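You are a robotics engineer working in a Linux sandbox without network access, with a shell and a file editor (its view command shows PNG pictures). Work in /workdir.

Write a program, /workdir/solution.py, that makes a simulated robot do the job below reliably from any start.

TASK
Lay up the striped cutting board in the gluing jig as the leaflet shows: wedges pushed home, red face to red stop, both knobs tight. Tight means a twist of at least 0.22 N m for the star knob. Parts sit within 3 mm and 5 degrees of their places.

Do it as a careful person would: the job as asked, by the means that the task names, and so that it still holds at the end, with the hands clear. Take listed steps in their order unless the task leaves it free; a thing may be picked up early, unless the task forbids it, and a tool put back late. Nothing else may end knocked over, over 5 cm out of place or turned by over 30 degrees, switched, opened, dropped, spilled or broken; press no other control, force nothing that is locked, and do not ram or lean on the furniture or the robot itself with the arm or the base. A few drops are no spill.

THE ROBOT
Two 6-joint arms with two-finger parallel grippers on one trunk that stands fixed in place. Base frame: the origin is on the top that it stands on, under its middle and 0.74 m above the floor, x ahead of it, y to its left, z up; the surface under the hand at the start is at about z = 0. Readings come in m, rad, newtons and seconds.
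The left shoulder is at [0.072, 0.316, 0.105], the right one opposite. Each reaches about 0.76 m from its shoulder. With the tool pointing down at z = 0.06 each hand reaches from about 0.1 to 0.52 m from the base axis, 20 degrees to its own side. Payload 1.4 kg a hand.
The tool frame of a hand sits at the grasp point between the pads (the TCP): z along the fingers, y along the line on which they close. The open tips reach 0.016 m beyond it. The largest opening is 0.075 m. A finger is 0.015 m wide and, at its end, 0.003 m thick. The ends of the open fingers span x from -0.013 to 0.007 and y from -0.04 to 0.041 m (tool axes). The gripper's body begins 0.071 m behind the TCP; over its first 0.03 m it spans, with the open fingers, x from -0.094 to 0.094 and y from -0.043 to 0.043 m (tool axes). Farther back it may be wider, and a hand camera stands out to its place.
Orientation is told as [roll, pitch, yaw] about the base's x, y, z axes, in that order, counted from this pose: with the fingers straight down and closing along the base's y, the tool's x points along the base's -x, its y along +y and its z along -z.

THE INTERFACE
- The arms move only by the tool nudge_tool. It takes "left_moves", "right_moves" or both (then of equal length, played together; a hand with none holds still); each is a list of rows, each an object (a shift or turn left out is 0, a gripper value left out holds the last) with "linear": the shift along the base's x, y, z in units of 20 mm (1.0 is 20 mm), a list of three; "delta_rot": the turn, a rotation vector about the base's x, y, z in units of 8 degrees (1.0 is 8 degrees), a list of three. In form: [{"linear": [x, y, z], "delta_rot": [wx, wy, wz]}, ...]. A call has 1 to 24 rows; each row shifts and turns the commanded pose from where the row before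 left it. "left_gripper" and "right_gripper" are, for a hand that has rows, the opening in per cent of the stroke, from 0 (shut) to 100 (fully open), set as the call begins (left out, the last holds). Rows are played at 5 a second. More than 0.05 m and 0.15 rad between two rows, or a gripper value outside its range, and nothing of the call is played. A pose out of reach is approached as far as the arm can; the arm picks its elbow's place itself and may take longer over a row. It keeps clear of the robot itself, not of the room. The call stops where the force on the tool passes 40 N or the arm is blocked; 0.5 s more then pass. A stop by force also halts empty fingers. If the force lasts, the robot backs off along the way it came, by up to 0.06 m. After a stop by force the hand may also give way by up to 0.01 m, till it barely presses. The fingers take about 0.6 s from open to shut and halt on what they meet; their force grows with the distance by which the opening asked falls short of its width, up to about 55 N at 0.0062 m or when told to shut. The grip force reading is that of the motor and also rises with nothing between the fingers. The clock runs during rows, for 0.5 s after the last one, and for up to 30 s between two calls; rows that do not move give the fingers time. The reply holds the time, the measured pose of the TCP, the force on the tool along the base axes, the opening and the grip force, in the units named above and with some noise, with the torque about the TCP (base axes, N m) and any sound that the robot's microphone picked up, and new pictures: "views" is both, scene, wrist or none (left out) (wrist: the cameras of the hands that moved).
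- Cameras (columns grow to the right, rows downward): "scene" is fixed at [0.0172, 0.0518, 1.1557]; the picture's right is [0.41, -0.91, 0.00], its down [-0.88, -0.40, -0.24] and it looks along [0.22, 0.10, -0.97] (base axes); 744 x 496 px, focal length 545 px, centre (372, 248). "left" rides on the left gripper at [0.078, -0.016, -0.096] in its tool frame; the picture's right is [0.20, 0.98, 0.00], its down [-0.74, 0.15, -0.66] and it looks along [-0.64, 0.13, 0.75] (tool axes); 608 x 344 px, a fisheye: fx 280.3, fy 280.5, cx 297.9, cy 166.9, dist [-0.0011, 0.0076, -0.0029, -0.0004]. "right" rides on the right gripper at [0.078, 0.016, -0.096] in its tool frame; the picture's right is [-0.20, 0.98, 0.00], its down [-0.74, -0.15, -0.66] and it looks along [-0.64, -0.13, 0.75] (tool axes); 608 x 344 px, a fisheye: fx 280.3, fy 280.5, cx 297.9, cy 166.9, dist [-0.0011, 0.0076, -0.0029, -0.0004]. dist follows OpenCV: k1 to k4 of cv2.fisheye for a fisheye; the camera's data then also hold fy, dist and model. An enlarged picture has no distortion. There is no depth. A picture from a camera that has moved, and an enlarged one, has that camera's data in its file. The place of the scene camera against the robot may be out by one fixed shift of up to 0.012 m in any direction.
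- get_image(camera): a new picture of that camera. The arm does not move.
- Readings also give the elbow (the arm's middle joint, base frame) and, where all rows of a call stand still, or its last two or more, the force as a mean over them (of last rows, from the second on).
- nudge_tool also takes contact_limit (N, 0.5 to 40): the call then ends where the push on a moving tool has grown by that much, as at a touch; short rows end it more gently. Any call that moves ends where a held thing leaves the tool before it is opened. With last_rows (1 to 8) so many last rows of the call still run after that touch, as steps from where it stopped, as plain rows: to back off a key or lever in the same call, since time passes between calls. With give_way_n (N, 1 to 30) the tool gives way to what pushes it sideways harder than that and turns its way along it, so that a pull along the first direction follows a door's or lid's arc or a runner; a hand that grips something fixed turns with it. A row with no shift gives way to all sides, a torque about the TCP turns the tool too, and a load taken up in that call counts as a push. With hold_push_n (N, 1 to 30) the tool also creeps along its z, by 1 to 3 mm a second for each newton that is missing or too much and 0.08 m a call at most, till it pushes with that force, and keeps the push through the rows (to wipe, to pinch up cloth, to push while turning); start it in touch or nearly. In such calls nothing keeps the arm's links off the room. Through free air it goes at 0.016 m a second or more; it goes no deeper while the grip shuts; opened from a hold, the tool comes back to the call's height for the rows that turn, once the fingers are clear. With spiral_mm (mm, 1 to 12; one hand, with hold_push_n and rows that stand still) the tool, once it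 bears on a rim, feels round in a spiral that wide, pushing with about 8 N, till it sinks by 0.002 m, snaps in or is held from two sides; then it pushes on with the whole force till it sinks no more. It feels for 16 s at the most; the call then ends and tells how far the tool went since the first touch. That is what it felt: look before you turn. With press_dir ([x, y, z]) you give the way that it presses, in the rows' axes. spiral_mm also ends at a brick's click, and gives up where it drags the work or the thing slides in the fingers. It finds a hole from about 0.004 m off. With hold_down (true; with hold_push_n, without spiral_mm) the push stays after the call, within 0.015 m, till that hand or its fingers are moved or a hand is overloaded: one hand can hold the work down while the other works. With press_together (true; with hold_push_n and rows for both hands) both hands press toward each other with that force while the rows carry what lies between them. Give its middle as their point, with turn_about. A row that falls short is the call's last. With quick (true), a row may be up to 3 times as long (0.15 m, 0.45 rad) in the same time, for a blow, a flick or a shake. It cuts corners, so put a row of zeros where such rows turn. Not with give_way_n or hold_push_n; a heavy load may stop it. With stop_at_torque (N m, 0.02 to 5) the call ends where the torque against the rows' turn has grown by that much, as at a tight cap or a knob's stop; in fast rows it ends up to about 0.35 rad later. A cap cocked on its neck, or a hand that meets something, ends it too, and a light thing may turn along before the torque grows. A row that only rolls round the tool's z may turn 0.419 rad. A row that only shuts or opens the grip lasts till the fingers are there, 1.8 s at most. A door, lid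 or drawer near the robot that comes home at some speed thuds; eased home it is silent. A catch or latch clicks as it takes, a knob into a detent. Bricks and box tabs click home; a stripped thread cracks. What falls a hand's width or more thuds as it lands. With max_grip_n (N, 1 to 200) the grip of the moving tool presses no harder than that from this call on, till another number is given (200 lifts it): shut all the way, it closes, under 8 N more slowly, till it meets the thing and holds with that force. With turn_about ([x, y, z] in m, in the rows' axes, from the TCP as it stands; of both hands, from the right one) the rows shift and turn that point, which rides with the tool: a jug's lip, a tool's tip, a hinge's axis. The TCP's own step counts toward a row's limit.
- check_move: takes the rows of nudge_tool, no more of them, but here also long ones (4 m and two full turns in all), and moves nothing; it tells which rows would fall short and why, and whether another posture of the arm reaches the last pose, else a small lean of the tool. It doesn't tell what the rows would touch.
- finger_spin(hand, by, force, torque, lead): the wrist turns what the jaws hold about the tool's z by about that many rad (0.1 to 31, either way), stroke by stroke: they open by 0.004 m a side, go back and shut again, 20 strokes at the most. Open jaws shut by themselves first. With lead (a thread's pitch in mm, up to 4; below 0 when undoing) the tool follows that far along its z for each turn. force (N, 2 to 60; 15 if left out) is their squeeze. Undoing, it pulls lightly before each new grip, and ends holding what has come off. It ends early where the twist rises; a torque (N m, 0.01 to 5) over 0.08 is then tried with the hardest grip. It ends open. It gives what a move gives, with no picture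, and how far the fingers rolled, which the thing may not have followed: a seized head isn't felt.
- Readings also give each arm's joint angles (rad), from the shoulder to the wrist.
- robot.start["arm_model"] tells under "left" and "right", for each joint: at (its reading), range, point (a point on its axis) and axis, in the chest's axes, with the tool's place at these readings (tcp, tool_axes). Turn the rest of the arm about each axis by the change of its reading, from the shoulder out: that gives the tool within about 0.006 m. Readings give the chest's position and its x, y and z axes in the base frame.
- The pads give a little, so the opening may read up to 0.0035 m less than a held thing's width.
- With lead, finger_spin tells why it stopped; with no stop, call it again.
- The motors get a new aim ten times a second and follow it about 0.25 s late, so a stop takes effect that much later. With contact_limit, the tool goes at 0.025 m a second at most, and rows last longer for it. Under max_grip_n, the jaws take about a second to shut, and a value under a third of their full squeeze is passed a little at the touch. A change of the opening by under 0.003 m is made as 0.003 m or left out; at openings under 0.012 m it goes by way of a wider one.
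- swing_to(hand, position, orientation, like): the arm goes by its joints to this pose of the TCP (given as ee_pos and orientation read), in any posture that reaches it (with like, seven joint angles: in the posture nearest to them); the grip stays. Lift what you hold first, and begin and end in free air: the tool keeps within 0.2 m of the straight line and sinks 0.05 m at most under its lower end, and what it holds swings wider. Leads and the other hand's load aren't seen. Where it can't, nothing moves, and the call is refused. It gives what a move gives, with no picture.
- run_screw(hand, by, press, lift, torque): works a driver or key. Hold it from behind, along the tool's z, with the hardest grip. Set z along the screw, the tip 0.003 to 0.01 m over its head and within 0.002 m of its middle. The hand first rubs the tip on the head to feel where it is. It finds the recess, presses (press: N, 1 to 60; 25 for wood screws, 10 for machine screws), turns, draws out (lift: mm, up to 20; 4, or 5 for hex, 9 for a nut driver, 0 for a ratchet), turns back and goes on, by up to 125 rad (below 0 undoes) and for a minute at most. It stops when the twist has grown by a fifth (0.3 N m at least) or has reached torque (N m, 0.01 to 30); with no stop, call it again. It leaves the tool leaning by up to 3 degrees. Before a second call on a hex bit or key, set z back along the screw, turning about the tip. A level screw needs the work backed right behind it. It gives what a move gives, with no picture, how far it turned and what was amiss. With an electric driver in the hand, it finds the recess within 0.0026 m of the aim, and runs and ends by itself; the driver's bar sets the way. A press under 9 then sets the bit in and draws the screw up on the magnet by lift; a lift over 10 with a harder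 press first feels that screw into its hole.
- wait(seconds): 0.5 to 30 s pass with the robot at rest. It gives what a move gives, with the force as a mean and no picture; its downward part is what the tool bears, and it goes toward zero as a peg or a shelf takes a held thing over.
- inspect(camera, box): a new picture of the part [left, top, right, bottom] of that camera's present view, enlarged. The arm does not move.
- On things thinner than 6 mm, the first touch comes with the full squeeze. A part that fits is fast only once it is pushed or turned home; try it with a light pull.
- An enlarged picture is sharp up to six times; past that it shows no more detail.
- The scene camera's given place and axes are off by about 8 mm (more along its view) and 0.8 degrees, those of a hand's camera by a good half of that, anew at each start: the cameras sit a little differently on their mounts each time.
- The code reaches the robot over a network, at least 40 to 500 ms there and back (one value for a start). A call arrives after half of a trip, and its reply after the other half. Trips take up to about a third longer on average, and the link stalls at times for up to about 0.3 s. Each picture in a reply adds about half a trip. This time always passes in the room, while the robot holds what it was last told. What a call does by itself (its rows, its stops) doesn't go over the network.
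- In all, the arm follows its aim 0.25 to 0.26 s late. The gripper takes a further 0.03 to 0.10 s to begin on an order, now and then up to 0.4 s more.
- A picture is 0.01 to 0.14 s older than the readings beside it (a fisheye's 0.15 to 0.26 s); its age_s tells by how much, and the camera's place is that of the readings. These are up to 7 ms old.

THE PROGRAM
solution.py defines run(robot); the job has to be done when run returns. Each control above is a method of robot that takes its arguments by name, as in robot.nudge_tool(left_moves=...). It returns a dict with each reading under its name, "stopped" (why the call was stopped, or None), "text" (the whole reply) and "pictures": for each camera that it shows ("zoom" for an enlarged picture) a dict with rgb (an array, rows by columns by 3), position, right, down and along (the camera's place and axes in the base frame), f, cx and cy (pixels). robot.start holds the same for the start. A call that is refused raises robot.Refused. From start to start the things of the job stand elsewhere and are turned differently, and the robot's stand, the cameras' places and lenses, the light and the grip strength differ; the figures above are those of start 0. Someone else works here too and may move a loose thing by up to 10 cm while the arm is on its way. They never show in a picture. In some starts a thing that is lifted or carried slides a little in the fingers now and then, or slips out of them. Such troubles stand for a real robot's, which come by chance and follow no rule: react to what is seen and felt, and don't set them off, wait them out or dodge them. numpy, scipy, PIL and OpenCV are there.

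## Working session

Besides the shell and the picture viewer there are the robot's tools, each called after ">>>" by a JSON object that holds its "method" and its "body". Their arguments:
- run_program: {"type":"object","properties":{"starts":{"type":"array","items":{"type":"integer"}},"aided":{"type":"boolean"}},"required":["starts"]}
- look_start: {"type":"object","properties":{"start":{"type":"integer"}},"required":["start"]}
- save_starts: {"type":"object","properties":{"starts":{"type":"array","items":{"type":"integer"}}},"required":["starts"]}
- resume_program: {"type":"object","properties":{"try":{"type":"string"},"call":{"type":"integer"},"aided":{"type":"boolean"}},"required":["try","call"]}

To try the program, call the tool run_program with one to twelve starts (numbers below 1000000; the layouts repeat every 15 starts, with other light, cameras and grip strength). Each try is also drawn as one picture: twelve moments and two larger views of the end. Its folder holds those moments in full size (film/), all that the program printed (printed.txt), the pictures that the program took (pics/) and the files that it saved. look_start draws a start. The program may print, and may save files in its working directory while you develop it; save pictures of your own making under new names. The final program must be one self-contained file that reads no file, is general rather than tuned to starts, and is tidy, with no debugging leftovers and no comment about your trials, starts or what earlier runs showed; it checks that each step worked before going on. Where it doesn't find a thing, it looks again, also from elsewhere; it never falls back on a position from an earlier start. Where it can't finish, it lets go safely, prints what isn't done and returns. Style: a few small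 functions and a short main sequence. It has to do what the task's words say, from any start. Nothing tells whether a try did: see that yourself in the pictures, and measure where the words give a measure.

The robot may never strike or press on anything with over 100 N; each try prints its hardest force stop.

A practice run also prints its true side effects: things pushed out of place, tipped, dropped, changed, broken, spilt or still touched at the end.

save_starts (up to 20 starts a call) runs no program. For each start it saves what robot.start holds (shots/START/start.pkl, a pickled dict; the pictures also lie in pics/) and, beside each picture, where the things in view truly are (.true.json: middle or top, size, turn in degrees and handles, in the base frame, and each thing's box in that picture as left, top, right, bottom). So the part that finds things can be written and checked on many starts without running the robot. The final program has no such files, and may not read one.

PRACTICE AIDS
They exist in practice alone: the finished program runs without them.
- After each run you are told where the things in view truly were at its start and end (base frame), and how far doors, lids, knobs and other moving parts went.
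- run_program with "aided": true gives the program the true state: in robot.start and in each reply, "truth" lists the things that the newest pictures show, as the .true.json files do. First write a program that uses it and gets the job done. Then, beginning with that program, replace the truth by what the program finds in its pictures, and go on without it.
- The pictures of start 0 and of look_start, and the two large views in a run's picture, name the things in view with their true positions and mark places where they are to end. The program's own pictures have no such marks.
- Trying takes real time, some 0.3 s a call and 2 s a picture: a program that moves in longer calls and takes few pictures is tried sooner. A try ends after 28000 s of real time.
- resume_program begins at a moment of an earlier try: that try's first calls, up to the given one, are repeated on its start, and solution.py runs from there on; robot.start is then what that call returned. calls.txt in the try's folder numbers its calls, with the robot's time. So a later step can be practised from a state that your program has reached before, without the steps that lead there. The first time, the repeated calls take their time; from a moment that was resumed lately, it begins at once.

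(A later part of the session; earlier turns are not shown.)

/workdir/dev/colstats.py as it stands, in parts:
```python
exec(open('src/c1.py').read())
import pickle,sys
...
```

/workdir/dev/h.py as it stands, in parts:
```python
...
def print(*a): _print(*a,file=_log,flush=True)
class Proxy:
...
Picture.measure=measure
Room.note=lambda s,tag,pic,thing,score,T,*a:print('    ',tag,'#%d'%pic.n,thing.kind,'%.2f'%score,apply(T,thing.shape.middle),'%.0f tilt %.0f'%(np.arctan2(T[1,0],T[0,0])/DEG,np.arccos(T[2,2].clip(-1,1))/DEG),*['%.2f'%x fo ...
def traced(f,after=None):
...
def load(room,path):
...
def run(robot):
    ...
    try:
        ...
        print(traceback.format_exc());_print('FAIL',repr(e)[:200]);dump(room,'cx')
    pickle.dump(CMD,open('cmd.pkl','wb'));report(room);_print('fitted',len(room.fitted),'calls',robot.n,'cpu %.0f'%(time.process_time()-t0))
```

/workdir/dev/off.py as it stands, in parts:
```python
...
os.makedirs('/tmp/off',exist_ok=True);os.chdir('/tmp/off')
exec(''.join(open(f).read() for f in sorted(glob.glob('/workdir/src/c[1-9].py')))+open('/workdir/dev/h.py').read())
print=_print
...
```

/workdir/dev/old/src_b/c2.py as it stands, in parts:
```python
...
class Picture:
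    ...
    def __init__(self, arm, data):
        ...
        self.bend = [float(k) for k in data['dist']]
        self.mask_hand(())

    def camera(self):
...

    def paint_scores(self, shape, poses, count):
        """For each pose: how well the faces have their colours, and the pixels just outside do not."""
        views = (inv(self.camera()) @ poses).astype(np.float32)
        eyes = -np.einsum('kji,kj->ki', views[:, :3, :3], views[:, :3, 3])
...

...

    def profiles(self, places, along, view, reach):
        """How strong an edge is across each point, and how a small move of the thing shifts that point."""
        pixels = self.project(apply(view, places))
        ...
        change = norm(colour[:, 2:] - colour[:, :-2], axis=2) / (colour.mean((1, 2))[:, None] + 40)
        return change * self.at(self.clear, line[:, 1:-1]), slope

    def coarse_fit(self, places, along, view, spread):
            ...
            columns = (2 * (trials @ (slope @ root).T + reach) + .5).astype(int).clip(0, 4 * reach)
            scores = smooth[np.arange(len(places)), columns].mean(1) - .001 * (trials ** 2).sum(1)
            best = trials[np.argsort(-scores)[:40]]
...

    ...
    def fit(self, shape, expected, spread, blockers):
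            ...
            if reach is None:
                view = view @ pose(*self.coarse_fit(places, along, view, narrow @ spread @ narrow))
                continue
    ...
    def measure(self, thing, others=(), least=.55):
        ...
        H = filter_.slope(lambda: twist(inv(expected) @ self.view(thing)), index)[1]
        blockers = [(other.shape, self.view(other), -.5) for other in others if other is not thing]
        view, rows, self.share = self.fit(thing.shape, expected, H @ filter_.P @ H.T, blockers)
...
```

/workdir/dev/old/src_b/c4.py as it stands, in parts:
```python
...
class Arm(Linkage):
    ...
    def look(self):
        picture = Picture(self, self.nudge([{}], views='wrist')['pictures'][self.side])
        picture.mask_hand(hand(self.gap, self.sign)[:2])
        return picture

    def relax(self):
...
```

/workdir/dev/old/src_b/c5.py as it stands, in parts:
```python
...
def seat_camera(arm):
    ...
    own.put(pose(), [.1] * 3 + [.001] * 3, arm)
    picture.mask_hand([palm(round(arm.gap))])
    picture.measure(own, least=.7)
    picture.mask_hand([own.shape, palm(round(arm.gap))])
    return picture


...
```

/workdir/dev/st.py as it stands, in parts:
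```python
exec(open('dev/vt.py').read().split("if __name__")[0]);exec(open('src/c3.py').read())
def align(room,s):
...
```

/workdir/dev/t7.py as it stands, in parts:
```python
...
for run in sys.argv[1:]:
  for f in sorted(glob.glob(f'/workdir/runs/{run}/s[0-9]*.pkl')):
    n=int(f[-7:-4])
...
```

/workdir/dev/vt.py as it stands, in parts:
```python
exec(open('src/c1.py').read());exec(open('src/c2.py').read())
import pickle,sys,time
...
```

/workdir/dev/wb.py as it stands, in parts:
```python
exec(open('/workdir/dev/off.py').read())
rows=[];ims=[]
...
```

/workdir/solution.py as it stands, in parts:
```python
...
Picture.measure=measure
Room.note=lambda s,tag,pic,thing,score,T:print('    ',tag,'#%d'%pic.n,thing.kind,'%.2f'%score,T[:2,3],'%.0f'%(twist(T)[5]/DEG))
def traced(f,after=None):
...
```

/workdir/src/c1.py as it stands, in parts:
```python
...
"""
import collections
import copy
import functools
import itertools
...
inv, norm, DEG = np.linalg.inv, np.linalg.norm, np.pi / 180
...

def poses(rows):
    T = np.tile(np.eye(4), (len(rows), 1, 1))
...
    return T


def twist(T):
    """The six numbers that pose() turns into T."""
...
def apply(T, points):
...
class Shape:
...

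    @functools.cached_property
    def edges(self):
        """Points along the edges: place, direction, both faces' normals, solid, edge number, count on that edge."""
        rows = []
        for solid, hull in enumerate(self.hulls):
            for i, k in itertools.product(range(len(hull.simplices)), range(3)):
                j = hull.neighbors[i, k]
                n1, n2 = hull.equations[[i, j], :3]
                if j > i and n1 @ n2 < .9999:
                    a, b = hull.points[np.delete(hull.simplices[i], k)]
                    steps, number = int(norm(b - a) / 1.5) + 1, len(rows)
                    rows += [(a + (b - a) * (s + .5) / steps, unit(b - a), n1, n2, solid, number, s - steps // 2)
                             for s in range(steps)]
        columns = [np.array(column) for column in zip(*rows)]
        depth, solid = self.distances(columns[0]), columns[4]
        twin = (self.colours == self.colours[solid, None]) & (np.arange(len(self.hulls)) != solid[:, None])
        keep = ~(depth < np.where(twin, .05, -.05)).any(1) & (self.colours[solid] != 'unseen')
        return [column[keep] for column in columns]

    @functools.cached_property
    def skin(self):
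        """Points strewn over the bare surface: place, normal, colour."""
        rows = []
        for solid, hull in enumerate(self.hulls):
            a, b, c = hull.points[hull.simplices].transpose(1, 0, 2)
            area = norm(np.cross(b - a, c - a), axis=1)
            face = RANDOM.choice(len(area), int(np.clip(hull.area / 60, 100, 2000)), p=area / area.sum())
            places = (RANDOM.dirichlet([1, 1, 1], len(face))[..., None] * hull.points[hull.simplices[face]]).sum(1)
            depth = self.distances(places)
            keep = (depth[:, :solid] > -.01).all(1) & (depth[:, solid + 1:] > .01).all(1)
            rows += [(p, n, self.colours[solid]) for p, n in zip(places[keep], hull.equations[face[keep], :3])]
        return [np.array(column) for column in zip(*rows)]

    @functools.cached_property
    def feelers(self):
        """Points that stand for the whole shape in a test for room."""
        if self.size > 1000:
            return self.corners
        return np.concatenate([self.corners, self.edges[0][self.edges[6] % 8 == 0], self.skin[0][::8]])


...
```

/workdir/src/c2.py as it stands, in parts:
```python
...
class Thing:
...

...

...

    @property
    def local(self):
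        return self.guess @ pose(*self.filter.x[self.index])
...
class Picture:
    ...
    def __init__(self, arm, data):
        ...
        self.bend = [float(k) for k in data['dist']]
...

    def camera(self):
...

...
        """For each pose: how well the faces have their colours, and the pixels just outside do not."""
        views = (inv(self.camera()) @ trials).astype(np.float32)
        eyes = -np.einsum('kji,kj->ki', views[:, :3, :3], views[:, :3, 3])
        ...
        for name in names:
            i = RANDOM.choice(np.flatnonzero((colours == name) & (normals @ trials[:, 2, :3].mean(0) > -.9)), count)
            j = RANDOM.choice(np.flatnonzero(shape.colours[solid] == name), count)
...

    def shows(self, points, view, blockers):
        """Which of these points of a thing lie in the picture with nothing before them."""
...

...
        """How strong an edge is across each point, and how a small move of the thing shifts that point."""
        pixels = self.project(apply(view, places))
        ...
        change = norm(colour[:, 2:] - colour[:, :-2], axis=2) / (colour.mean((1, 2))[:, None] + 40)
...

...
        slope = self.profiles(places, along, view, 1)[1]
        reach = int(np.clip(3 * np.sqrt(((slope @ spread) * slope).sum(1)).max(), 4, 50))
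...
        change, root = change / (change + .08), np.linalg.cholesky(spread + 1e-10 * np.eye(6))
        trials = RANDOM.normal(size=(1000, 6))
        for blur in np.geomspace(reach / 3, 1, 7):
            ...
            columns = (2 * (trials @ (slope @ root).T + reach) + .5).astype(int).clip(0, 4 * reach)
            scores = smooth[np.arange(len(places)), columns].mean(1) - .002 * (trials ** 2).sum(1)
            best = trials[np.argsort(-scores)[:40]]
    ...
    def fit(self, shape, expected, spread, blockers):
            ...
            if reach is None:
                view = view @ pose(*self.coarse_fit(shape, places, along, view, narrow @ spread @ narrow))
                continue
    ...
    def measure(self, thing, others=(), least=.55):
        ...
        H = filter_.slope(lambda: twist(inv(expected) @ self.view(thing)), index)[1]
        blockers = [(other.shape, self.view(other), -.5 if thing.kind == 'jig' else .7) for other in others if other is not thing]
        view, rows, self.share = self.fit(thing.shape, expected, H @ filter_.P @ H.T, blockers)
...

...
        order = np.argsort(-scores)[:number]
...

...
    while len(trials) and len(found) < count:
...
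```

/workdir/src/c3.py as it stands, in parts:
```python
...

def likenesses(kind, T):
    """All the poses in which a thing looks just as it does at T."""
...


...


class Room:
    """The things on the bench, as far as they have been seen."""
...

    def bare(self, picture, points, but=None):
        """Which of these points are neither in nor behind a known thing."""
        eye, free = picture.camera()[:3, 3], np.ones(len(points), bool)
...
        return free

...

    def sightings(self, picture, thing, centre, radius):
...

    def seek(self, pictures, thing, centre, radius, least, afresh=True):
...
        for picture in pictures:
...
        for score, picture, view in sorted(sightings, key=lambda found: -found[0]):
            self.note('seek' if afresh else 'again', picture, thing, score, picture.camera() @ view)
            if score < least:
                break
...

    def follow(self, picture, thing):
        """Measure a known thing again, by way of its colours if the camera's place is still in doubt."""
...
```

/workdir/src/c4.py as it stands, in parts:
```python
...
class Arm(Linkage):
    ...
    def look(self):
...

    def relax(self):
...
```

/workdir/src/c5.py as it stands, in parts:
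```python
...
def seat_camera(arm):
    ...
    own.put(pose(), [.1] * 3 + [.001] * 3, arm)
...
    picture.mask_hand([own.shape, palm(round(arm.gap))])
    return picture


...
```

```bash
cd /workdir; python3 - <<'E'
def sub(p,a,b):
    s=open(p).read();assert s.count(a)==1,(p,a,s.count(a));open(p,'w').write(s.replace(a,b))
def cut(p,a,b,new):
    s=open(p).read();i=s.index(a);j=s.index(b,i) if b else len(s);open(p,'w').write(s[:i]+new+s[j:])
p='src/c2.py'
sub(p,'''    @property
    def local(self):''','''    def remember(self):
        """A function that takes back all that is learnt from now on."""
        saved = self.filter.x.copy(), self.filter.P.copy(), self.guess, self.holder

        def forget():
            self.filter.x, self.filter.P, self.guess, self.holder = saved
        return forget

    @property
    def local(self):''')
sub(p,"        self.mask_hand(())\n","        self.mask_hand(hand(self.gap, arm.sign)[:2])\n")
cut(p,"    @functools.cached_property\n    def tints","    def shows(self",'''    @functools.cached_property
    def tints(self):
        """The pixels' colours, counted from the bench top's, which is a lighter grey than the fingers."""
        red, green, blue = cv2.split(np.log(self.rgb + 4))
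        tints = np.dstack([red - green, green - blue, green])
        on_fingers = self.project(apply(inv(self.arm.lens()), fingers(round(self.gap)).skin[0]))
        bench = np.median(self.at(tints, on_fingers), axis=0) + (-.04, -.03, .95)
        greys = tints[(self.clear > 0) & (abs(tints - bench) < (.08, .08, .35)).all(2)]
        tints -= np.median(np.r_[greys, np.tile(bench, (3000, 1))], axis=0)
        tints[self.rgb[..., 2] > 250] = COLOURS['white'][:3]
        return tints

    @functools.lru_cache(40)
    def likeness(self, colour, blur=0):
        """How much each pixel looks like this colour, from 0 to 1; or the most within so many pixels."""
        if blur:
            return cv2.dilate(self.likeness(colour), np.ones((2 * blur + 1, 2 * blur + 1)))
        (a, b, darkest, lightest), (x, y, light), off = COLOURS[colour], cv2.split(self.tints), 0
        red, green, blue = np.moveaxis((self.rgb < 250) | (self.rgb[..., 2:] > 250), -1, 0)
        for miss, if_below, if_above in (((x - a) / (.05 + .2 * a), red, green), ((y - b) / (.06 + .17 * b), green, blue),
                                         ((light - light.clip(darkest, lightest)) / .12, green, True)):
            off = off + miss * miss * np.where(miss < 0, if_below, if_above)  # a burnt-out channel may be any brighter
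        return np.where(self.clear, 1 / (1 + off * off), .4).astype(np.float32)

    def paint_scores(self, shape, poses, count):
        """For each pose: how well the faces have their colours, and the pixels just outside do not."""
        views = (inv(self.camera()) @ poses).astype(np.float32)
        eyes = -np.einsum('kji,kj->ki', views[:, :3, :3], views[:, :3, 3])
        facing = lambda points, normals: eyes @ normals.T - (points * normals).sum(1)
        pixels = lambda points: self.project(points.astype(np.float32) @ views[:, :3, :3].transpose(0, 2, 1) + views[:, None, :3, 3])
        score, (spots, normals, colours), (rim, _, n1, n2, solid, _, _) = 1, shape.skin, shape.edges
        names = [name for name in dict.fromkeys(shape.colours) if name in COLOURS]
        for name in names:
            i = RANDOM.choice(np.flatnonzero((colours == name) & (normals @ poses[:, 2, :3].mean(0) > -.9)), count)
            j = RANDOM.choice(np.flatnonzero(shape.colours[solid] == name), count)
            inner = facing(spots[i], normals[i]).clip(0)
            outer = (facing(rim[j], n1[j]) > 0) != (facing(rim[j], n2[j]) > 0)
            own = (self.at(self.likeness(name), pixels(spots[i])) * inner).sum(1) / (inner.sum(1) + 1e-6)
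            beside = pixels(rim[j] + (3 + np.ptp(rim) / 100) * (n1[j] + n2[j]))
            spill = (self.at(self.likeness(name), beside) * (.4 + .6 * self.at(self.clear, beside)) * outer).sum(1) / (outer.sum(1) + 1)
            score = score * ((own - spill).clip(0) + .02) ** ((2 if name == names[0] else 1) / (len(names) + 1))
        return score

''')
sub(p,"    def profiles(self, places, along, view, reach):\n","    def profiles(self, places, along, view, reach, worth=None):\n")
sub(p,"return change * self.at(self.clear, line[:, 1:-1]), slope","return change * self.at(self.clear if worth is None else worth, line[:, 1:-1]), slope")
cut(p,"    def coarse_fit","        trials = RANDOM.normal(size=(1000",'''    def coarse_fit(self, shape, places, along, view, spread):
        """The move of the thing, within its spread, that lays the most of its outline on edges of its colours."""
        slope = self.profiles(places, along, view, 1)[1]
        reach = int(np.clip(3 * np.sqrt(((slope @ spread) * slope).sum(1)).max(), 4, 50))
        own = np.max([self.likeness(name, 2) for name in set(shape.colours) & set(COLOURS)], axis=0)
        change = self.profiles(places, along, view, reach, self.clear * (.1 + .9 * own))[0]
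        change, root = change / (change + .08), np.linalg.cholesky(spread + 1e-10 * np.eye(6))
''')
sub(p,"self.coarse_fit(places","self.coarse_fit(shape, places")
sub(p,"- .001 * (trials ** 2)","- .002 * (trials ** 2)")
sub(p,"self.view(other), -.5) for","self.view(other), -.5 if thing.kind == 'jig' else .7) for")
open(p,'a').write('''

def search(pictures, shape, trials, free, count):
    """The poses, with their scores, in which a shape best explains the colours; each grows out of one of the
    trials, which are frames at the shape's middle, by moves along and about the free axes."""
    def best(frames, samples, number):
        scores = np.mean([picture.paint_scores(shape, frames @ pose(*-shape.middle), samples) for picture in pictures], axis=0)
        order = np.argsort(-scores)[:number]
        return frames[order], scores[order]

    found, extent = [], shape.high - shape.low
    scale = np.r_[1, 1, 1, 2 / np.sqrt(extent @ extent - extent ** 2)] * free
    trials = best(best(trials, 12, 2000)[0], 60, 400)[0] if len(trials) else trials
    while len(trials) and len(found) < count:
        frames = trials[:1]
        for spread in np.geomspace(9, 1.3, 4 if sum(free) < 6 else 9):
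            moves = poses(RANDOM.normal(size=(120, 6)) * spread * scale)
            frames, scores = best(frames[RANDOM.integers(len(frames), size=120)] @ moves, 150, 6)
        T = frames[0] @ pose(*np.mean([twist(inv(frames[0]) @ F) for F in frames], axis=0)) @ pose(*-shape.middle)
        found.append((scores[0], T))
        trials = trials[1:][shape.distances(apply(inv(T), trials[1:, :3, 3])).min(1) > 12]
    return found
''')
sub('src/c1.py',"def twist(T):",'''def poses(rows):
    T = np.tile(np.eye(4), (len(rows), 1, 1))
    T[:, :3, :3], T[:, :3, 3] = Rotation.from_rotvec(rows[:, 3:]).as_matrix(), rows[:, :3]
    return T


def twist(T):''')
sub(p,"def paint_scores(self, shape, poses, count):","def paint_scores(self, shape, trials, count):")
sub(p,"inv(self.camera()) @ poses)","inv(self.camera()) @ trials)")
sub(p,"normals @ poses[:, 2","normals @ trials[:, 2")
p='src/c3.py'
cut(p,"def likenesses","class Room",'''def likenesses(kind, T):
    """All the poses in which a thing looks just as it does at T."""
    turns, middle = SYMMETRY.get(kind, 2), pose(z=SHAPES[kind].middle[2])
    rolls = 4 if kind == 'walnut' else 1 + SHAPES[kind].long
    return [T @ middle @ pose(rx=2 * np.pi * i / rolls) @ pose(rz=2 * np.pi * k / turns) @ inv(middle)
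            for i in range(rolls) for k in range(turns)]


def grid(centre, radius, step, heights):
    steps = np.arange(-radius, radius + 1, step)
    places = np.stack(np.meshgrid(steps, steps, heights), -1).reshape(-1, 3)
    return places[norm(places[:, :2], axis=1) <= radius] + (*centre[:2], 0)


''')
cut(p,"    def bare(self","    def follow(self",'''    def bare(self, picture, points, but=None):
        """Which of these points are neither in nor behind a known thing."""
        eye, free = picture.camera()[:3, 3], np.ones(len(points), bool)
        known = [(thing.shape, thing.T) for thing in self.things + self.fixtures() if thing is not but]
        for shape, T in known + [(LIMBS[0], arm.base) for arm in self.arms]:
            free[free] = ~shape.hides(apply(inv(T), eye), apply(inv(T), points[free]), -3)
        return free

    def votes(self, pictures, thing, points, blur):
        """How many of the pictures show the thing's colour at each point, and how many show another."""
        pixels = [picture.project(apply(inv(picture.camera()), points)) for picture in pictures]
        alike = np.array([p.at(p.likeness(thing.shape.colours[0], blur), u) > .45 for p, u in zip(pictures, pixels)])
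        shown = np.array([p.at(p.clear, u) > 0 for p, u in zip(pictures, pixels)]) & alike.any(0)
        for picture, row in zip(pictures, shown):
            row[row] = self.bare(picture, points[row], thing)
        return (shown & alike).sum(0), (shown & ~alike).sum(0)

    def sightings(self, picture, thing, centre, radius):
        """Where around a place the colours of one picture speak for an upright thing: (score, pose)."""
        shape, large = thing.shape, thing.shape.size > 300
        places = grid(centre, radius, 20 if large else 9, [20 if large else 1.4 * shape.middle[2]])
        masked = picture.at(picture.clear, picture.project(apply(inv(picture.camera()), places))) == 0
        places = places[(self.votes([picture], thing, places, 2)[0] > 0) | (masked & large)]
        turns = np.arange(0, 2 * np.pi, np.clip(25 / shape.size, .12, .5))
        turns = twist(self.jig.T)[5] + np.arange(-.2, .21, .1) if thing.kind == 'leaflet' else turns
        rows = RANDOM.permutation([(x, y, shape.middle[2], 0, 0, turn) for x, y, _ in places for turn in turns])[:60000]
        return search([picture], shape, poses(rows), (1, 1, 0, 0, 0, 1), 2) if len(rows) else []

    def seek(self, pictures, thing, centre, radius, least, afresh=True):
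        """Look for an upright thing by its colours, and believe the best sighting whose edges agree."""
        sightings, size = [], thing.shape.size
        for picture in pictures:
            for score, T in self.sightings(picture, thing, centre, radius):
                view, middle = inv(picture.camera()) @ T, apply(T, thing.shape.middle[None])
                yes, no = self.votes([p for p in pictures if p.arm is picture.arm], thing, middle, 7)
                trust = 1 if size > 300 else (yes[0] + 1) / (yes[0] + no[0] + 1) * min(1, 550 / norm(view[:3, 3]))
                sightings += [(score * trust, picture, view)] * int(self.bare(picture, middle, thing)[0])
        for score, picture, view in sorted(sightings, key=lambda found: -found[0]):
            self.note('seek' if afresh else 'again', picture, thing, score, picture.camera() @ view)
            if score < least:
                break
            picture.arm.loosen(picture.q)
            forget = thing.remember()
            if afresh:
                thing.put(picture.camera() @ view, (100, 100, .3, .003, .003, 1))
            view = min(likenesses(thing.kind, view), key=lambda U: norm(twist(inv(U) @ picture.view(thing))[3:]))
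            error = 50 if thing.shape.long else 3 + size / 70, 3 + size / 100, .3 if thing.kind == 'knob' else .03 + 8 / size
            surprise = self.filter.update(lambda: twist(inv(view) @ picture.view(thing))[[0, 1, 5]] / error, picture.unknowns(thing))
            if surprise < 5 and picture.measure(thing, self.things):
                return True
            self.note('fail', picture, thing, surprise, picture.camera() @ view)
            forget()
        return False

    def agreement(self, pictures, part, T):
        """Measure a part near T in all the pictures; tells how well their edges bear that out, from 0 to 1."""
        others = [(thing.shape, thing.T) for thing in self.things if thing is not part]
        part.put(T, np.r_[4 if part.shape.long else 2, 2, 2, 4 / (part.shape.high - part.shape.low)[[2, 0, 0]]])
        shares = [picture.share for picture in pictures if picture.measure(part, self.things) is not None]
        apart_ = all(shape.distances(apply(inv(U), part.middle[None])).min() > 3 for shape, U in others)
        borne = -5 < apply(part.T, part.shape.corners)[:, 2].min() < 5 or -8 < clearance([(part.shape, part.T)], others) < 5
        return apart_ * borne * sum(shares) / (len(shares) + .4)

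    def hunt(self, pictures, part, centre, radius):
        """Look for a part that may lie anyhow and on anything, where several pictures agree."""
        places = grid(centre, radius, 7, np.arange(7, 100, 7))
        yes, no = self.votes(pictures, part, places, 1)
        places, weights, results = places[yes > 2 * no], (yes - 2 * no)[yes > 2 * no] ** 3, []
        for _ in range(4 if len(places) else 0):
            centres = RANDOM.choice(places, 20000, p=weights / weights.sum())
            trials = poses(np.c_[centres, Rotation.random(20000, random_state=RANDOM).as_rotvec()])
            for score, T in search(pictures, part.shape, trials, np.ones(6), 2):
                forget = part.remember()
                results.append((score, self.agreement(pictures, part, T), part.T))
                self.note('hunt', pictures[0], part, score, part.T, results[-1][1])
                forget()
        results = [(score * share ** 3, T) for score, share, T in results if share > .55 and score > .15]
        return bool(results) and self.agreement(pictures, part, max(results, key=lambda result: result[0])[1]) > 0

''')
sub('src/c4.py','''        picture = Picture(self, self.nudge([{}], views='wrist')['pictures'][self.side])
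        picture.mask_hand(hand(self.gap, self.sign)[:2])
        return picture
''','''        return Picture(self, self.nudge([{}], views='wrist')['pictures'][self.side])
''')
sub('src/c5.py','''    picture.mask_hand([palm(round(arm.gap))])
    picture.measure(own, least=.7)
    picture.mask_hand([own.shape, palm(round(arm.gap))])
    return picture
''','''    bare = copy.copy(picture)
    bare.mask_hand([palm(round(arm.gap))])
    bare.measure(own, least=.7)
    picture.mask_hand([own.shape, palm(round(arm.gap))])
    return picture
''')
sub('src/c1.py',"import collections\n","import collections\nimport copy\n")
sub('dev/h.py',"Room.note=lambda s,tag,pic,thing,score,T:print('    ',tag,'#%d'%pic.n,thing.kind,'%.2f'%score,T[:2,3],'%.0f'%(twist(T)[5]/DEG))",
 "Room.note=lambda s,tag,pic,thing,score,T,*a:print('    ',tag,'#%d'%pic.n,thing.kind,'%.2f'%score,apply(T,thing.shape.middle),'%.0f tilt %.0f'%(np.arctan2(T[1,0],T[0,0])/DEG,np.arccos(T[2,2].clip(-1,1))/DEG),*['%.2f'%x for x in a])")
E
cat > dev/sv.py <<'E'
# offline survey replay on saved looks: sv.py [-v] [-cSEED] runs...
exec(open('/workdir/dev/off.py').read())
import re
args=[a for a in sys.argv[1:] if a[0]!='-'];V='-v' in sys.argv;C=[int(a[2:]) for a in sys.argv if a[:2]=='-c']
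if not V: print=lambda *a:None
draw=(lambda p:None) if not V else draw
def truth0(s):
    out=[]
    for f in glob.glob(f'/workdir/runs/{s}/s0[0-5]*.pkl')[:0]: pass
    for f in sorted(glob.glob(f'/workdir/runs/{s}/s0[0-4]*.pkl'))[:13]:
        for t in pickle.load(open(f,'rb'))['truth'] or []:
            if not any(t['name']==o['name'] and norm(np.subtract(t['centre'],o['centre']))<.01 for o in out): out.append(t)
    return out
for run in args:
    last=pickle.load(open(f'/workdir/runs/{run}/c0.pkl','rb'))['n'];L=[]
    for f in sorted(glob.glob(f'/workdir/runs/{run}/s[0-9]*.pkl')):
        if int(f[-7:-4])<=last: d=pickle.load(open(f,'rb'));L.append((int(f[-7:-4]),d['side'],d['arms'][d['side']=='right'],d['pic']))
    rs=np.random.default_rng([int(run[-2:])]+C);gain={}
    for side in('left','right'):
        im=np.mean([np.median(np.log(cv2.imdecode(l[3]['rgb'],1)[230:280,150:200].reshape(-1,3)+4.),axis=0) for l in L if l[1]==side],axis=0)
        cast=rs.uniform(-.11,.11,2)+(.04,.03);want=rs.uniform(-.3,.3)+np.array([cast[0],0,-cast[1]])
        gain[side]=np.exp(want-(im-im[1])) if C else 1
    def near(arm,q): return min((l for l in L if l[1]==arm.side),key=lambda l:norm(l[2]['q']-q))
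    def travel(arm,q): arm.q=arm.goal=q
    def look(arm):
        n,_,a,p=near(arm,arm.q);arm.q,arm.gap=a['q'],a['gap'];pic=Picture(arm,{**p,'rgb':(cv2.imdecode(p['rgb'],1)*gain[arm.side]).clip(0,255)});pic.n=n;pic.seen=[];return pic
    Arm.travel,Arm.look,Arm.rise,Arm.park=travel,look,lambda *a:0,lambda *a:0
    Arm.leeway=lambda arm,q,*a,**k:60*(norm(near(arm,q)[2]['q']-q)<.1)
    room=Room(Proxy(Dummy));t0=time.process_time()
    try: survey(room)
    except Trouble as e: _print(run,e);continue
    T=truth0(run);pairs=[]
    for t in room.things:
        c=[np.array(o['centre'])*1000 for o in T if t.kind in o['name']]
        if c and t.kind!='leaflet': pairs.append((t.kind,(min(c,key=lambda c:norm(c-t.middle))-t.middle)[:2],t.middle))
    m=np.median([p[1] for p in pairs],axis=0)
    H=room.filter.slope(lambda:(inv(room.jig.T)@room.right.tool(lookout(0,1)))[:2,3],np.r_[room.right.index,room.jig.index])[1]
    _print(run[-2:],'cpu %.0f'%(time.process_time()-t0),'missing',room.missing(),'' if room.all('tub') else 'notub','shift',m.round(),'right %.0f'%np.sqrt(np.trace(H@room.filter.P@H.T)),[(k,int(norm(e-m)),c[:2].round()) for k,e,c in pairs if norm(e-m)>9])
E
export OMP_NUM_THREADS=1; python3 dev/sv.py 030_start{16,17,18,19,20,21} 031_start22 > dev/o1 2>&1 & python3 dev/sv.py 031_start{23,24,25,26,27,28,29} > dev/o2 2>&1; wait; cat dev/o1 dev/o2 | sed 's/array//g' | tail -30
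```

```text
16 cpu 22 missing []  shift [1. 2.] right 1 []
17 cpu 24 missing []  shift [4. 3.] right 1 [('knob', 360, ([151., 245.]))]
18 cpu 23 missing []  shift [4. 6.] right 1 []
19 cpu 24 missing []  shift [3. 1.] right 1 []
20 cpu 23 missing []  shift [-8.  2.] right 1 []
21 cpu 21 missing []  shift [ 7. -1.] right 1 []
22 cpu 21 missing []  shift [6. 2.] right 2 []
23 cpu 23 missing []  shift [14. -2.] right 1 []
24 cpu 24 missing []  shift [6. 2.] right 1 [('knob', 176, ([ 107., -169.]))]
25 cpu 23 missing []  shift [-15.  -2.] right 1 [('knob', 268, ([  99., -243.]))]
26 cpu 24 missing []  shift [-2.  2.] right 1 []
27 cpu 23 missing []  shift [-8. -0.] right 2 []
28 cpu 21 missing []  shift [4. 3.] right 1 [('knob', 346, ([ 103., -177.]))]
29 cpu 25 missing []  shift [ 5. -2.] right 1 []
```

```bash
cd /workdir && ls && wc -l src/*.py && cat src/c1.py
```

```text
__pycache__
dev
pics
runs
shots
solution.py
src
start0
  210 src/c1.py
  387 src/c2.py
  158 src/c3.py
  167 src/c4.py
  462 src/c5.py
 1384 total
"""Lay up the striped cutting board in its gluing jig.

Lengths are in mm, angles in rad, and a pose is a 4 x 4 matrix.  The hand cameras find every thing by its
colours and edges.  One Kalman filter holds both where the things are and how far each arm's readings are
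off, so every picture also makes the arms more exact.
"""
import collections
import copy
import functools
import itertools

import cv2
import numpy as np
from scipy.linalg import block_diag
from scipy.spatial import ConvexHull
from scipy.spatial.transform import Rotation

inv, norm, DEG = np.linalg.inv, np.linalg.norm, np.pi / 180
RANDOM = np.random.default_rng(0)


class Trouble(Exception):
    """A step did not work."""


# ---------------------------------------------------------------- geometry

def pose(x=0, y=0, z=0, rx=0, ry=0, rz=0):
    T = np.eye(4)
    T[:3, :3], T[:3, 3] = cv2.Rodrigues(np.array([rx, ry, rz], float))[0], (x, y, z)
    return T


def poses(rows):
    T = np.tile(np.eye(4), (len(rows), 1, 1))
    T[:, :3, :3], T[:, :3, 3] = Rotation.from_rotvec(rows[:, 3:]).as_matrix(), rows[:, :3]
    return T


def twist(T):
    """The six numbers that pose() turns into T."""
    return np.concatenate([T[:3, 3], cv2.Rodrigues(T[:3, :3])[0][:, 0]])


def apply(T, points):
    return points @ T[:3, :3].T + T[:3, 3]


def between(A, B, share):
    T = A @ pose(0, 0, 0, *share * twist(inv(A) @ B)[3:])
    T[:3, 3] += share * (B - A)[:3, 3]
    return T


def apart(A, B):
    """The distance and the angle between two poses."""
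    step = twist(inv(A) @ B)
    return np.array([norm(step[:3]), norm(step[3:])])


def unit(v):
    return v / np.maximum(norm(v, axis=-1, keepdims=True), 1e-9)


def box(xs, ys, zs):
    return list(itertools.product(xs, ys, zs))


def drum(x, y, radius, zs, sides=16):
    return [(x + radius * np.cos(a), y + radius * np.sin(a), z) for a in np.arange(sides) * 2 * np.pi / sides for z in zs]


class Shape:
    """A union of convex solids, each given as (colour, corners); later solids paint over earlier ones."""

    def __init__(self, *solids):
        self.hulls = [ConvexHull(np.array(corners, float)) for _, corners in solids]
        self.colours = np.array([colour for colour, _ in solids])
        faces = [np.unique(hull.equations.round(6), axis=0) for hull in self.hulls]
        self.planes, self.firsts = np.concatenate(faces), np.cumsum([0] + [len(f) for f in faces[:-1]])
        self.corners = np.concatenate([hull.points for hull in self.hulls])
        self.low, self.high = self.corners.min(0), self.corners.max(0)
        self.middle, self.size = (self.low + self.high) / 2, norm(self.high - self.low)
        self.long = self.high[0] > 5 * self.high[1]

    def distances(self, points):
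        """How far each point lies at least outside each solid."""
        return np.maximum.reduceat(points @ self.planes[:, :3].T + self.planes[:, 3], self.firsts, axis=1)

    def hides(self, eye, points, margin=.3):
        slope = (points - eye) @ self.planes[:, :3].T
        t = -(self.planes[:, :3] @ eye + self.planes[:, 3] + margin) / np.where(abs(slope) < 1e-9, 1e-9, slope)
        enter = np.maximum.reduceat(np.where(slope < 0, t, 0), self.firsts, axis=1)
        leave = np.minimum.reduceat(np.where(slope >= 0, t, 1), self.firsts, axis=1)
        return (enter.clip(0) < leave.clip(None, 1)).any(1)

    def edges(self):
        """Points along the edges: place, direction, both faces' normals, solid, edge number, count on that edge."""
        rows = []
        for solid, hull in enumerate(self.hulls):
            for i, k in itertools.product(range(len(hull.simplices)), range(3)):
                j = hull.neighbors[i, k]
                n1, n2 = hull.equations[[i, j], :3]
                if j > i and n1 @ n2 < .9999:
                    a, b = hull.points[np.delete(hull.simplices[i], k)]
                    steps, number = int(norm(b - a) / 1.5) + 1, len(rows)
                    rows += [(a + (b - a) * (s + .5) / steps, unit(b - a), n1, n2, solid, number, s - steps // 2)
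                             for s in range(steps)]
        columns = [np.array(column) for column in zip(*rows)]
        depth, solid = self.distances(columns[0]), columns[4]
        twin = (self.colours == self.colours[solid, None]) & (np.arange(len(self.hulls)) != solid[:, None])
        keep = ~(depth < np.where(twin, .05, -.05)).any(1) & (self.colours[solid] != 'unseen')
        return [column[keep] for column in columns]

    def skin(self):
        """Points strewn over the bare surface: place, normal, colour."""
        rows = []
        for solid, hull in enumerate(self.hulls):
            a, b, c = hull.points[hull.simplices].transpose(1, 0, 2)
            area = norm(np.cross(b - a, c - a), axis=1)
            face = RANDOM.choice(len(area), int(np.clip(hull.area / 60, 100, 2000)), p=area / area.sum())
            places = (RANDOM.dirichlet([1, 1, 1], len(face))[..., None] * hull.points[hull.simplices[face]]).sum(1)
            depth = self.distances(places)
            keep = (depth[:, :solid] > -.01).all(1) & (depth[:, solid + 1:] > .01).all(1)
            rows += [(p, n, self.colours[solid]) for p, n in zip(places[keep], hull.equations[face[keep], :3])]
        return [np.array(column) for column in zip(*rows)]

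    def feelers(self):
        """Points that stand for the whole shape in a test for room."""
        if self.size > 1000:
            return self.corners
        return np.concatenate([self.corners, self.edges[0][self.edges[6] % 8 == 0], self.skin[0][::8]])


def clearance(movers, obstacles, least=25):
    """The least distance between two lists of (shape, pose), counted up to least."""
    for (a, A), (b, B) in itertools.product(movers, obstacles):
        if norm(apply(A, a.middle) - apply(B, b.middle)) < (a.size + b.size) / 2 + least:
            for one, other, T in ((a, b, inv(B) @ A), (b, a, inv(A) @ B)):
                points = apply(T, one.feelers)
                near = points[((points > other.low - least) & (points < other.high + least)).all(1)]
                least = min(least, other.distances(near).min()) if len(near) else least
    return least


# ---------------------------------------------------------------- the things
# A part's frame lies under its middle, and the fingers close along its y.  The jig's frame lies on the bench
# under the middle of the fence's inner face, with x toward the fence.

STRIPS = {'cherry': 28, 'maple': 18, 'walnut': 30, 'padauk': 14}
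LAY_UP = ['cherry', 'maple', 'walnut', 'padauk', 'maple', 'cherry']
PLATE, STRIP_TOP, CAUL_TOP, STUD_TOP = 18, 48, 73, 100
RAIL_Y, STOP_Y, STUD_X, HOLE_X = 120.7, 78, (14.7, -188.3), 101.5

SHAPES = {wood: Shape((wood, box((-120, 120), (-w / 2, w / 2), (0, 30)))) for wood, w in STRIPS.items()}
SHAPES['caul'] = Shape(('oak', box((-119.5, 119.5), (-16.15, 16.15), (0, 25))),
                       *[('hole', drum(x, 0, 5.2, (-.1, 25.1))) for x in (-HOLE_X, HOLE_X)])
SHAPES['wedge'] = Shape(('beech', box((-10.9, 19), (-15, 15), (0,)) + box((-19, 19), (-15, 15), (64.8,))),
                        ('red', box((-11, -10), (-14.9, 14.9), (0,)) + box((-19.1, -11), (-14.9, 14.9), (64.9,))))
LOBE = np.array([(0, 0, 13.6), (0, 0, 24.2)] + [(r * s * np.cos(a * DEG), side * r * s * np.sin(a * DEG), z) for side in (1, -1)
                                              for a, r in ((4, 20), (11, 19.1), (30, 16.9)) for s, z in ((1, 13.6), (1, 22.2), (.85, 24.2))])
SHAPES['knob'] = Shape(('black', drum(0, 0, 10.1, (-.2, 13.7))), *[('black', apply(pose(rz=k * np.pi / 3), LOBE)) for k in range(6)],
                       ('brass', drum(0, 0, 6.9, (-.3, 24.3))), ('bore', drum(0, 0, 4, (-.4, 24.4))))
SHAPES['jig'] = Shape(
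    ('white', box((-208, 29.7), (-140, 140), (1, PLATE))), ('pine', box((0, 29.7), (-140, 140), (PLATE, 46.4))),
    ('pine', box((-203.8, -174), (-15.5, 15.5), (PLATE, 46.2))),
    *[('pine', box((-125.6, 0), (s * RAIL_Y, s * 139.8), (PLATE, 28))) for s in (1, -1)],
    *[('red', box((-206, -164.6), (y - 22, y + 22), (PLATE,)) + box((-206, -169.1), (y - 22, y + 22), (54.5,)))
      for y in (STOP_Y, -STOP_Y)],
    *[('steel', drum(x, 0, 4, (46, STUD_TOP - 1), 12) + drum(x, 0, 3, (STUD_TOP,), 12)) for x in STUD_X])
SHAPES['leaflet'] = Shape(('white', box((-96, -94), (-210, 210), (0,)) + box((46, 48), (-210, 210), (266,))),
                          ('unseen', box((-93, 96), (-200, 200), (0,)) + box((39,), (-200, 200), (245,))))
SHAPES['tub'] = Shape(('white', drum(0, 0, 52, (0, 84))), ('orange', drum(0, 0, 59, (84, 93))),
                      ('white', drum(0, 0, 43, (92, 93.1))))
BENCH = Shape(('grey', box((-1500, 1500), (-1500, 1500), (-300, 0))))
WALL = Shape(('white', box((280, 400), (-1500, 1500), (0, 900))))
MAST = Shape(('black', drum(0, 0, 47, (0, 95))), ('black', drum(0, 0, 25, (95,)) + drum(-130, 0, 60, (600,))))

FINGER = [(13.7, 7, -5.25, -.45, 2), (-14.4, 8.15, -30.4, .57, 6.3), (-50, 9.2, -59.9, 2.5, 20.6), (-56.5, 6.15, -75.4, 2.9, 24.2)]
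TIP = 15


@functools.cache
def fingers(gap):
    """Both fingers in the tool's frame; a row of FINGER is a section: z, front x, back x, inner y, outer y."""
    cuts = [[box(row[1:3], (s * (gap / 2 + row[3]), s * (gap / 2 + row[4])), row[:1]) for row in FINGER] for s in (1, -1)]
    return Shape(*[('black', a + b) for side in cuts for a, b in zip(side, side[1:])])


@functools.cache
def palm(gap):
    return Shape(*[('black', box((-92, 7), (s * (gap / 2 + 2), s * (gap / 2 + 25)), (-70, -56))) for s in (1, -1)],
                 ('black', box((-92, 7), (-46, 46), (-84, -62))), ('black', drum(-44, 0, 28, (-200, -80), 8)))


@functools.cache
def camera_mount(sign):
    return Shape(('black', box((74, 102), (-18 * sign - 14, -18 * sign + 14), (-122, -94)) + box((-20,), (-15, 15), (-170, -130))))


def hand(gap, sign):
    return [fingers(round(gap)), palm(round(gap)), camera_mount(sign)]


LIMBS = [Shape(('white', corners)) for corners in (
    drum(0, 0, 45, (-105, 30), 8), drum(0, 0, 42, (-30, 295), 8),
    box((-30, 275), (-38, 38), (25, 95)) + box((-30, 30), (-38, 38), (-30,)), box((-35, 35), (-40, 40), (-105, 30)))]
```

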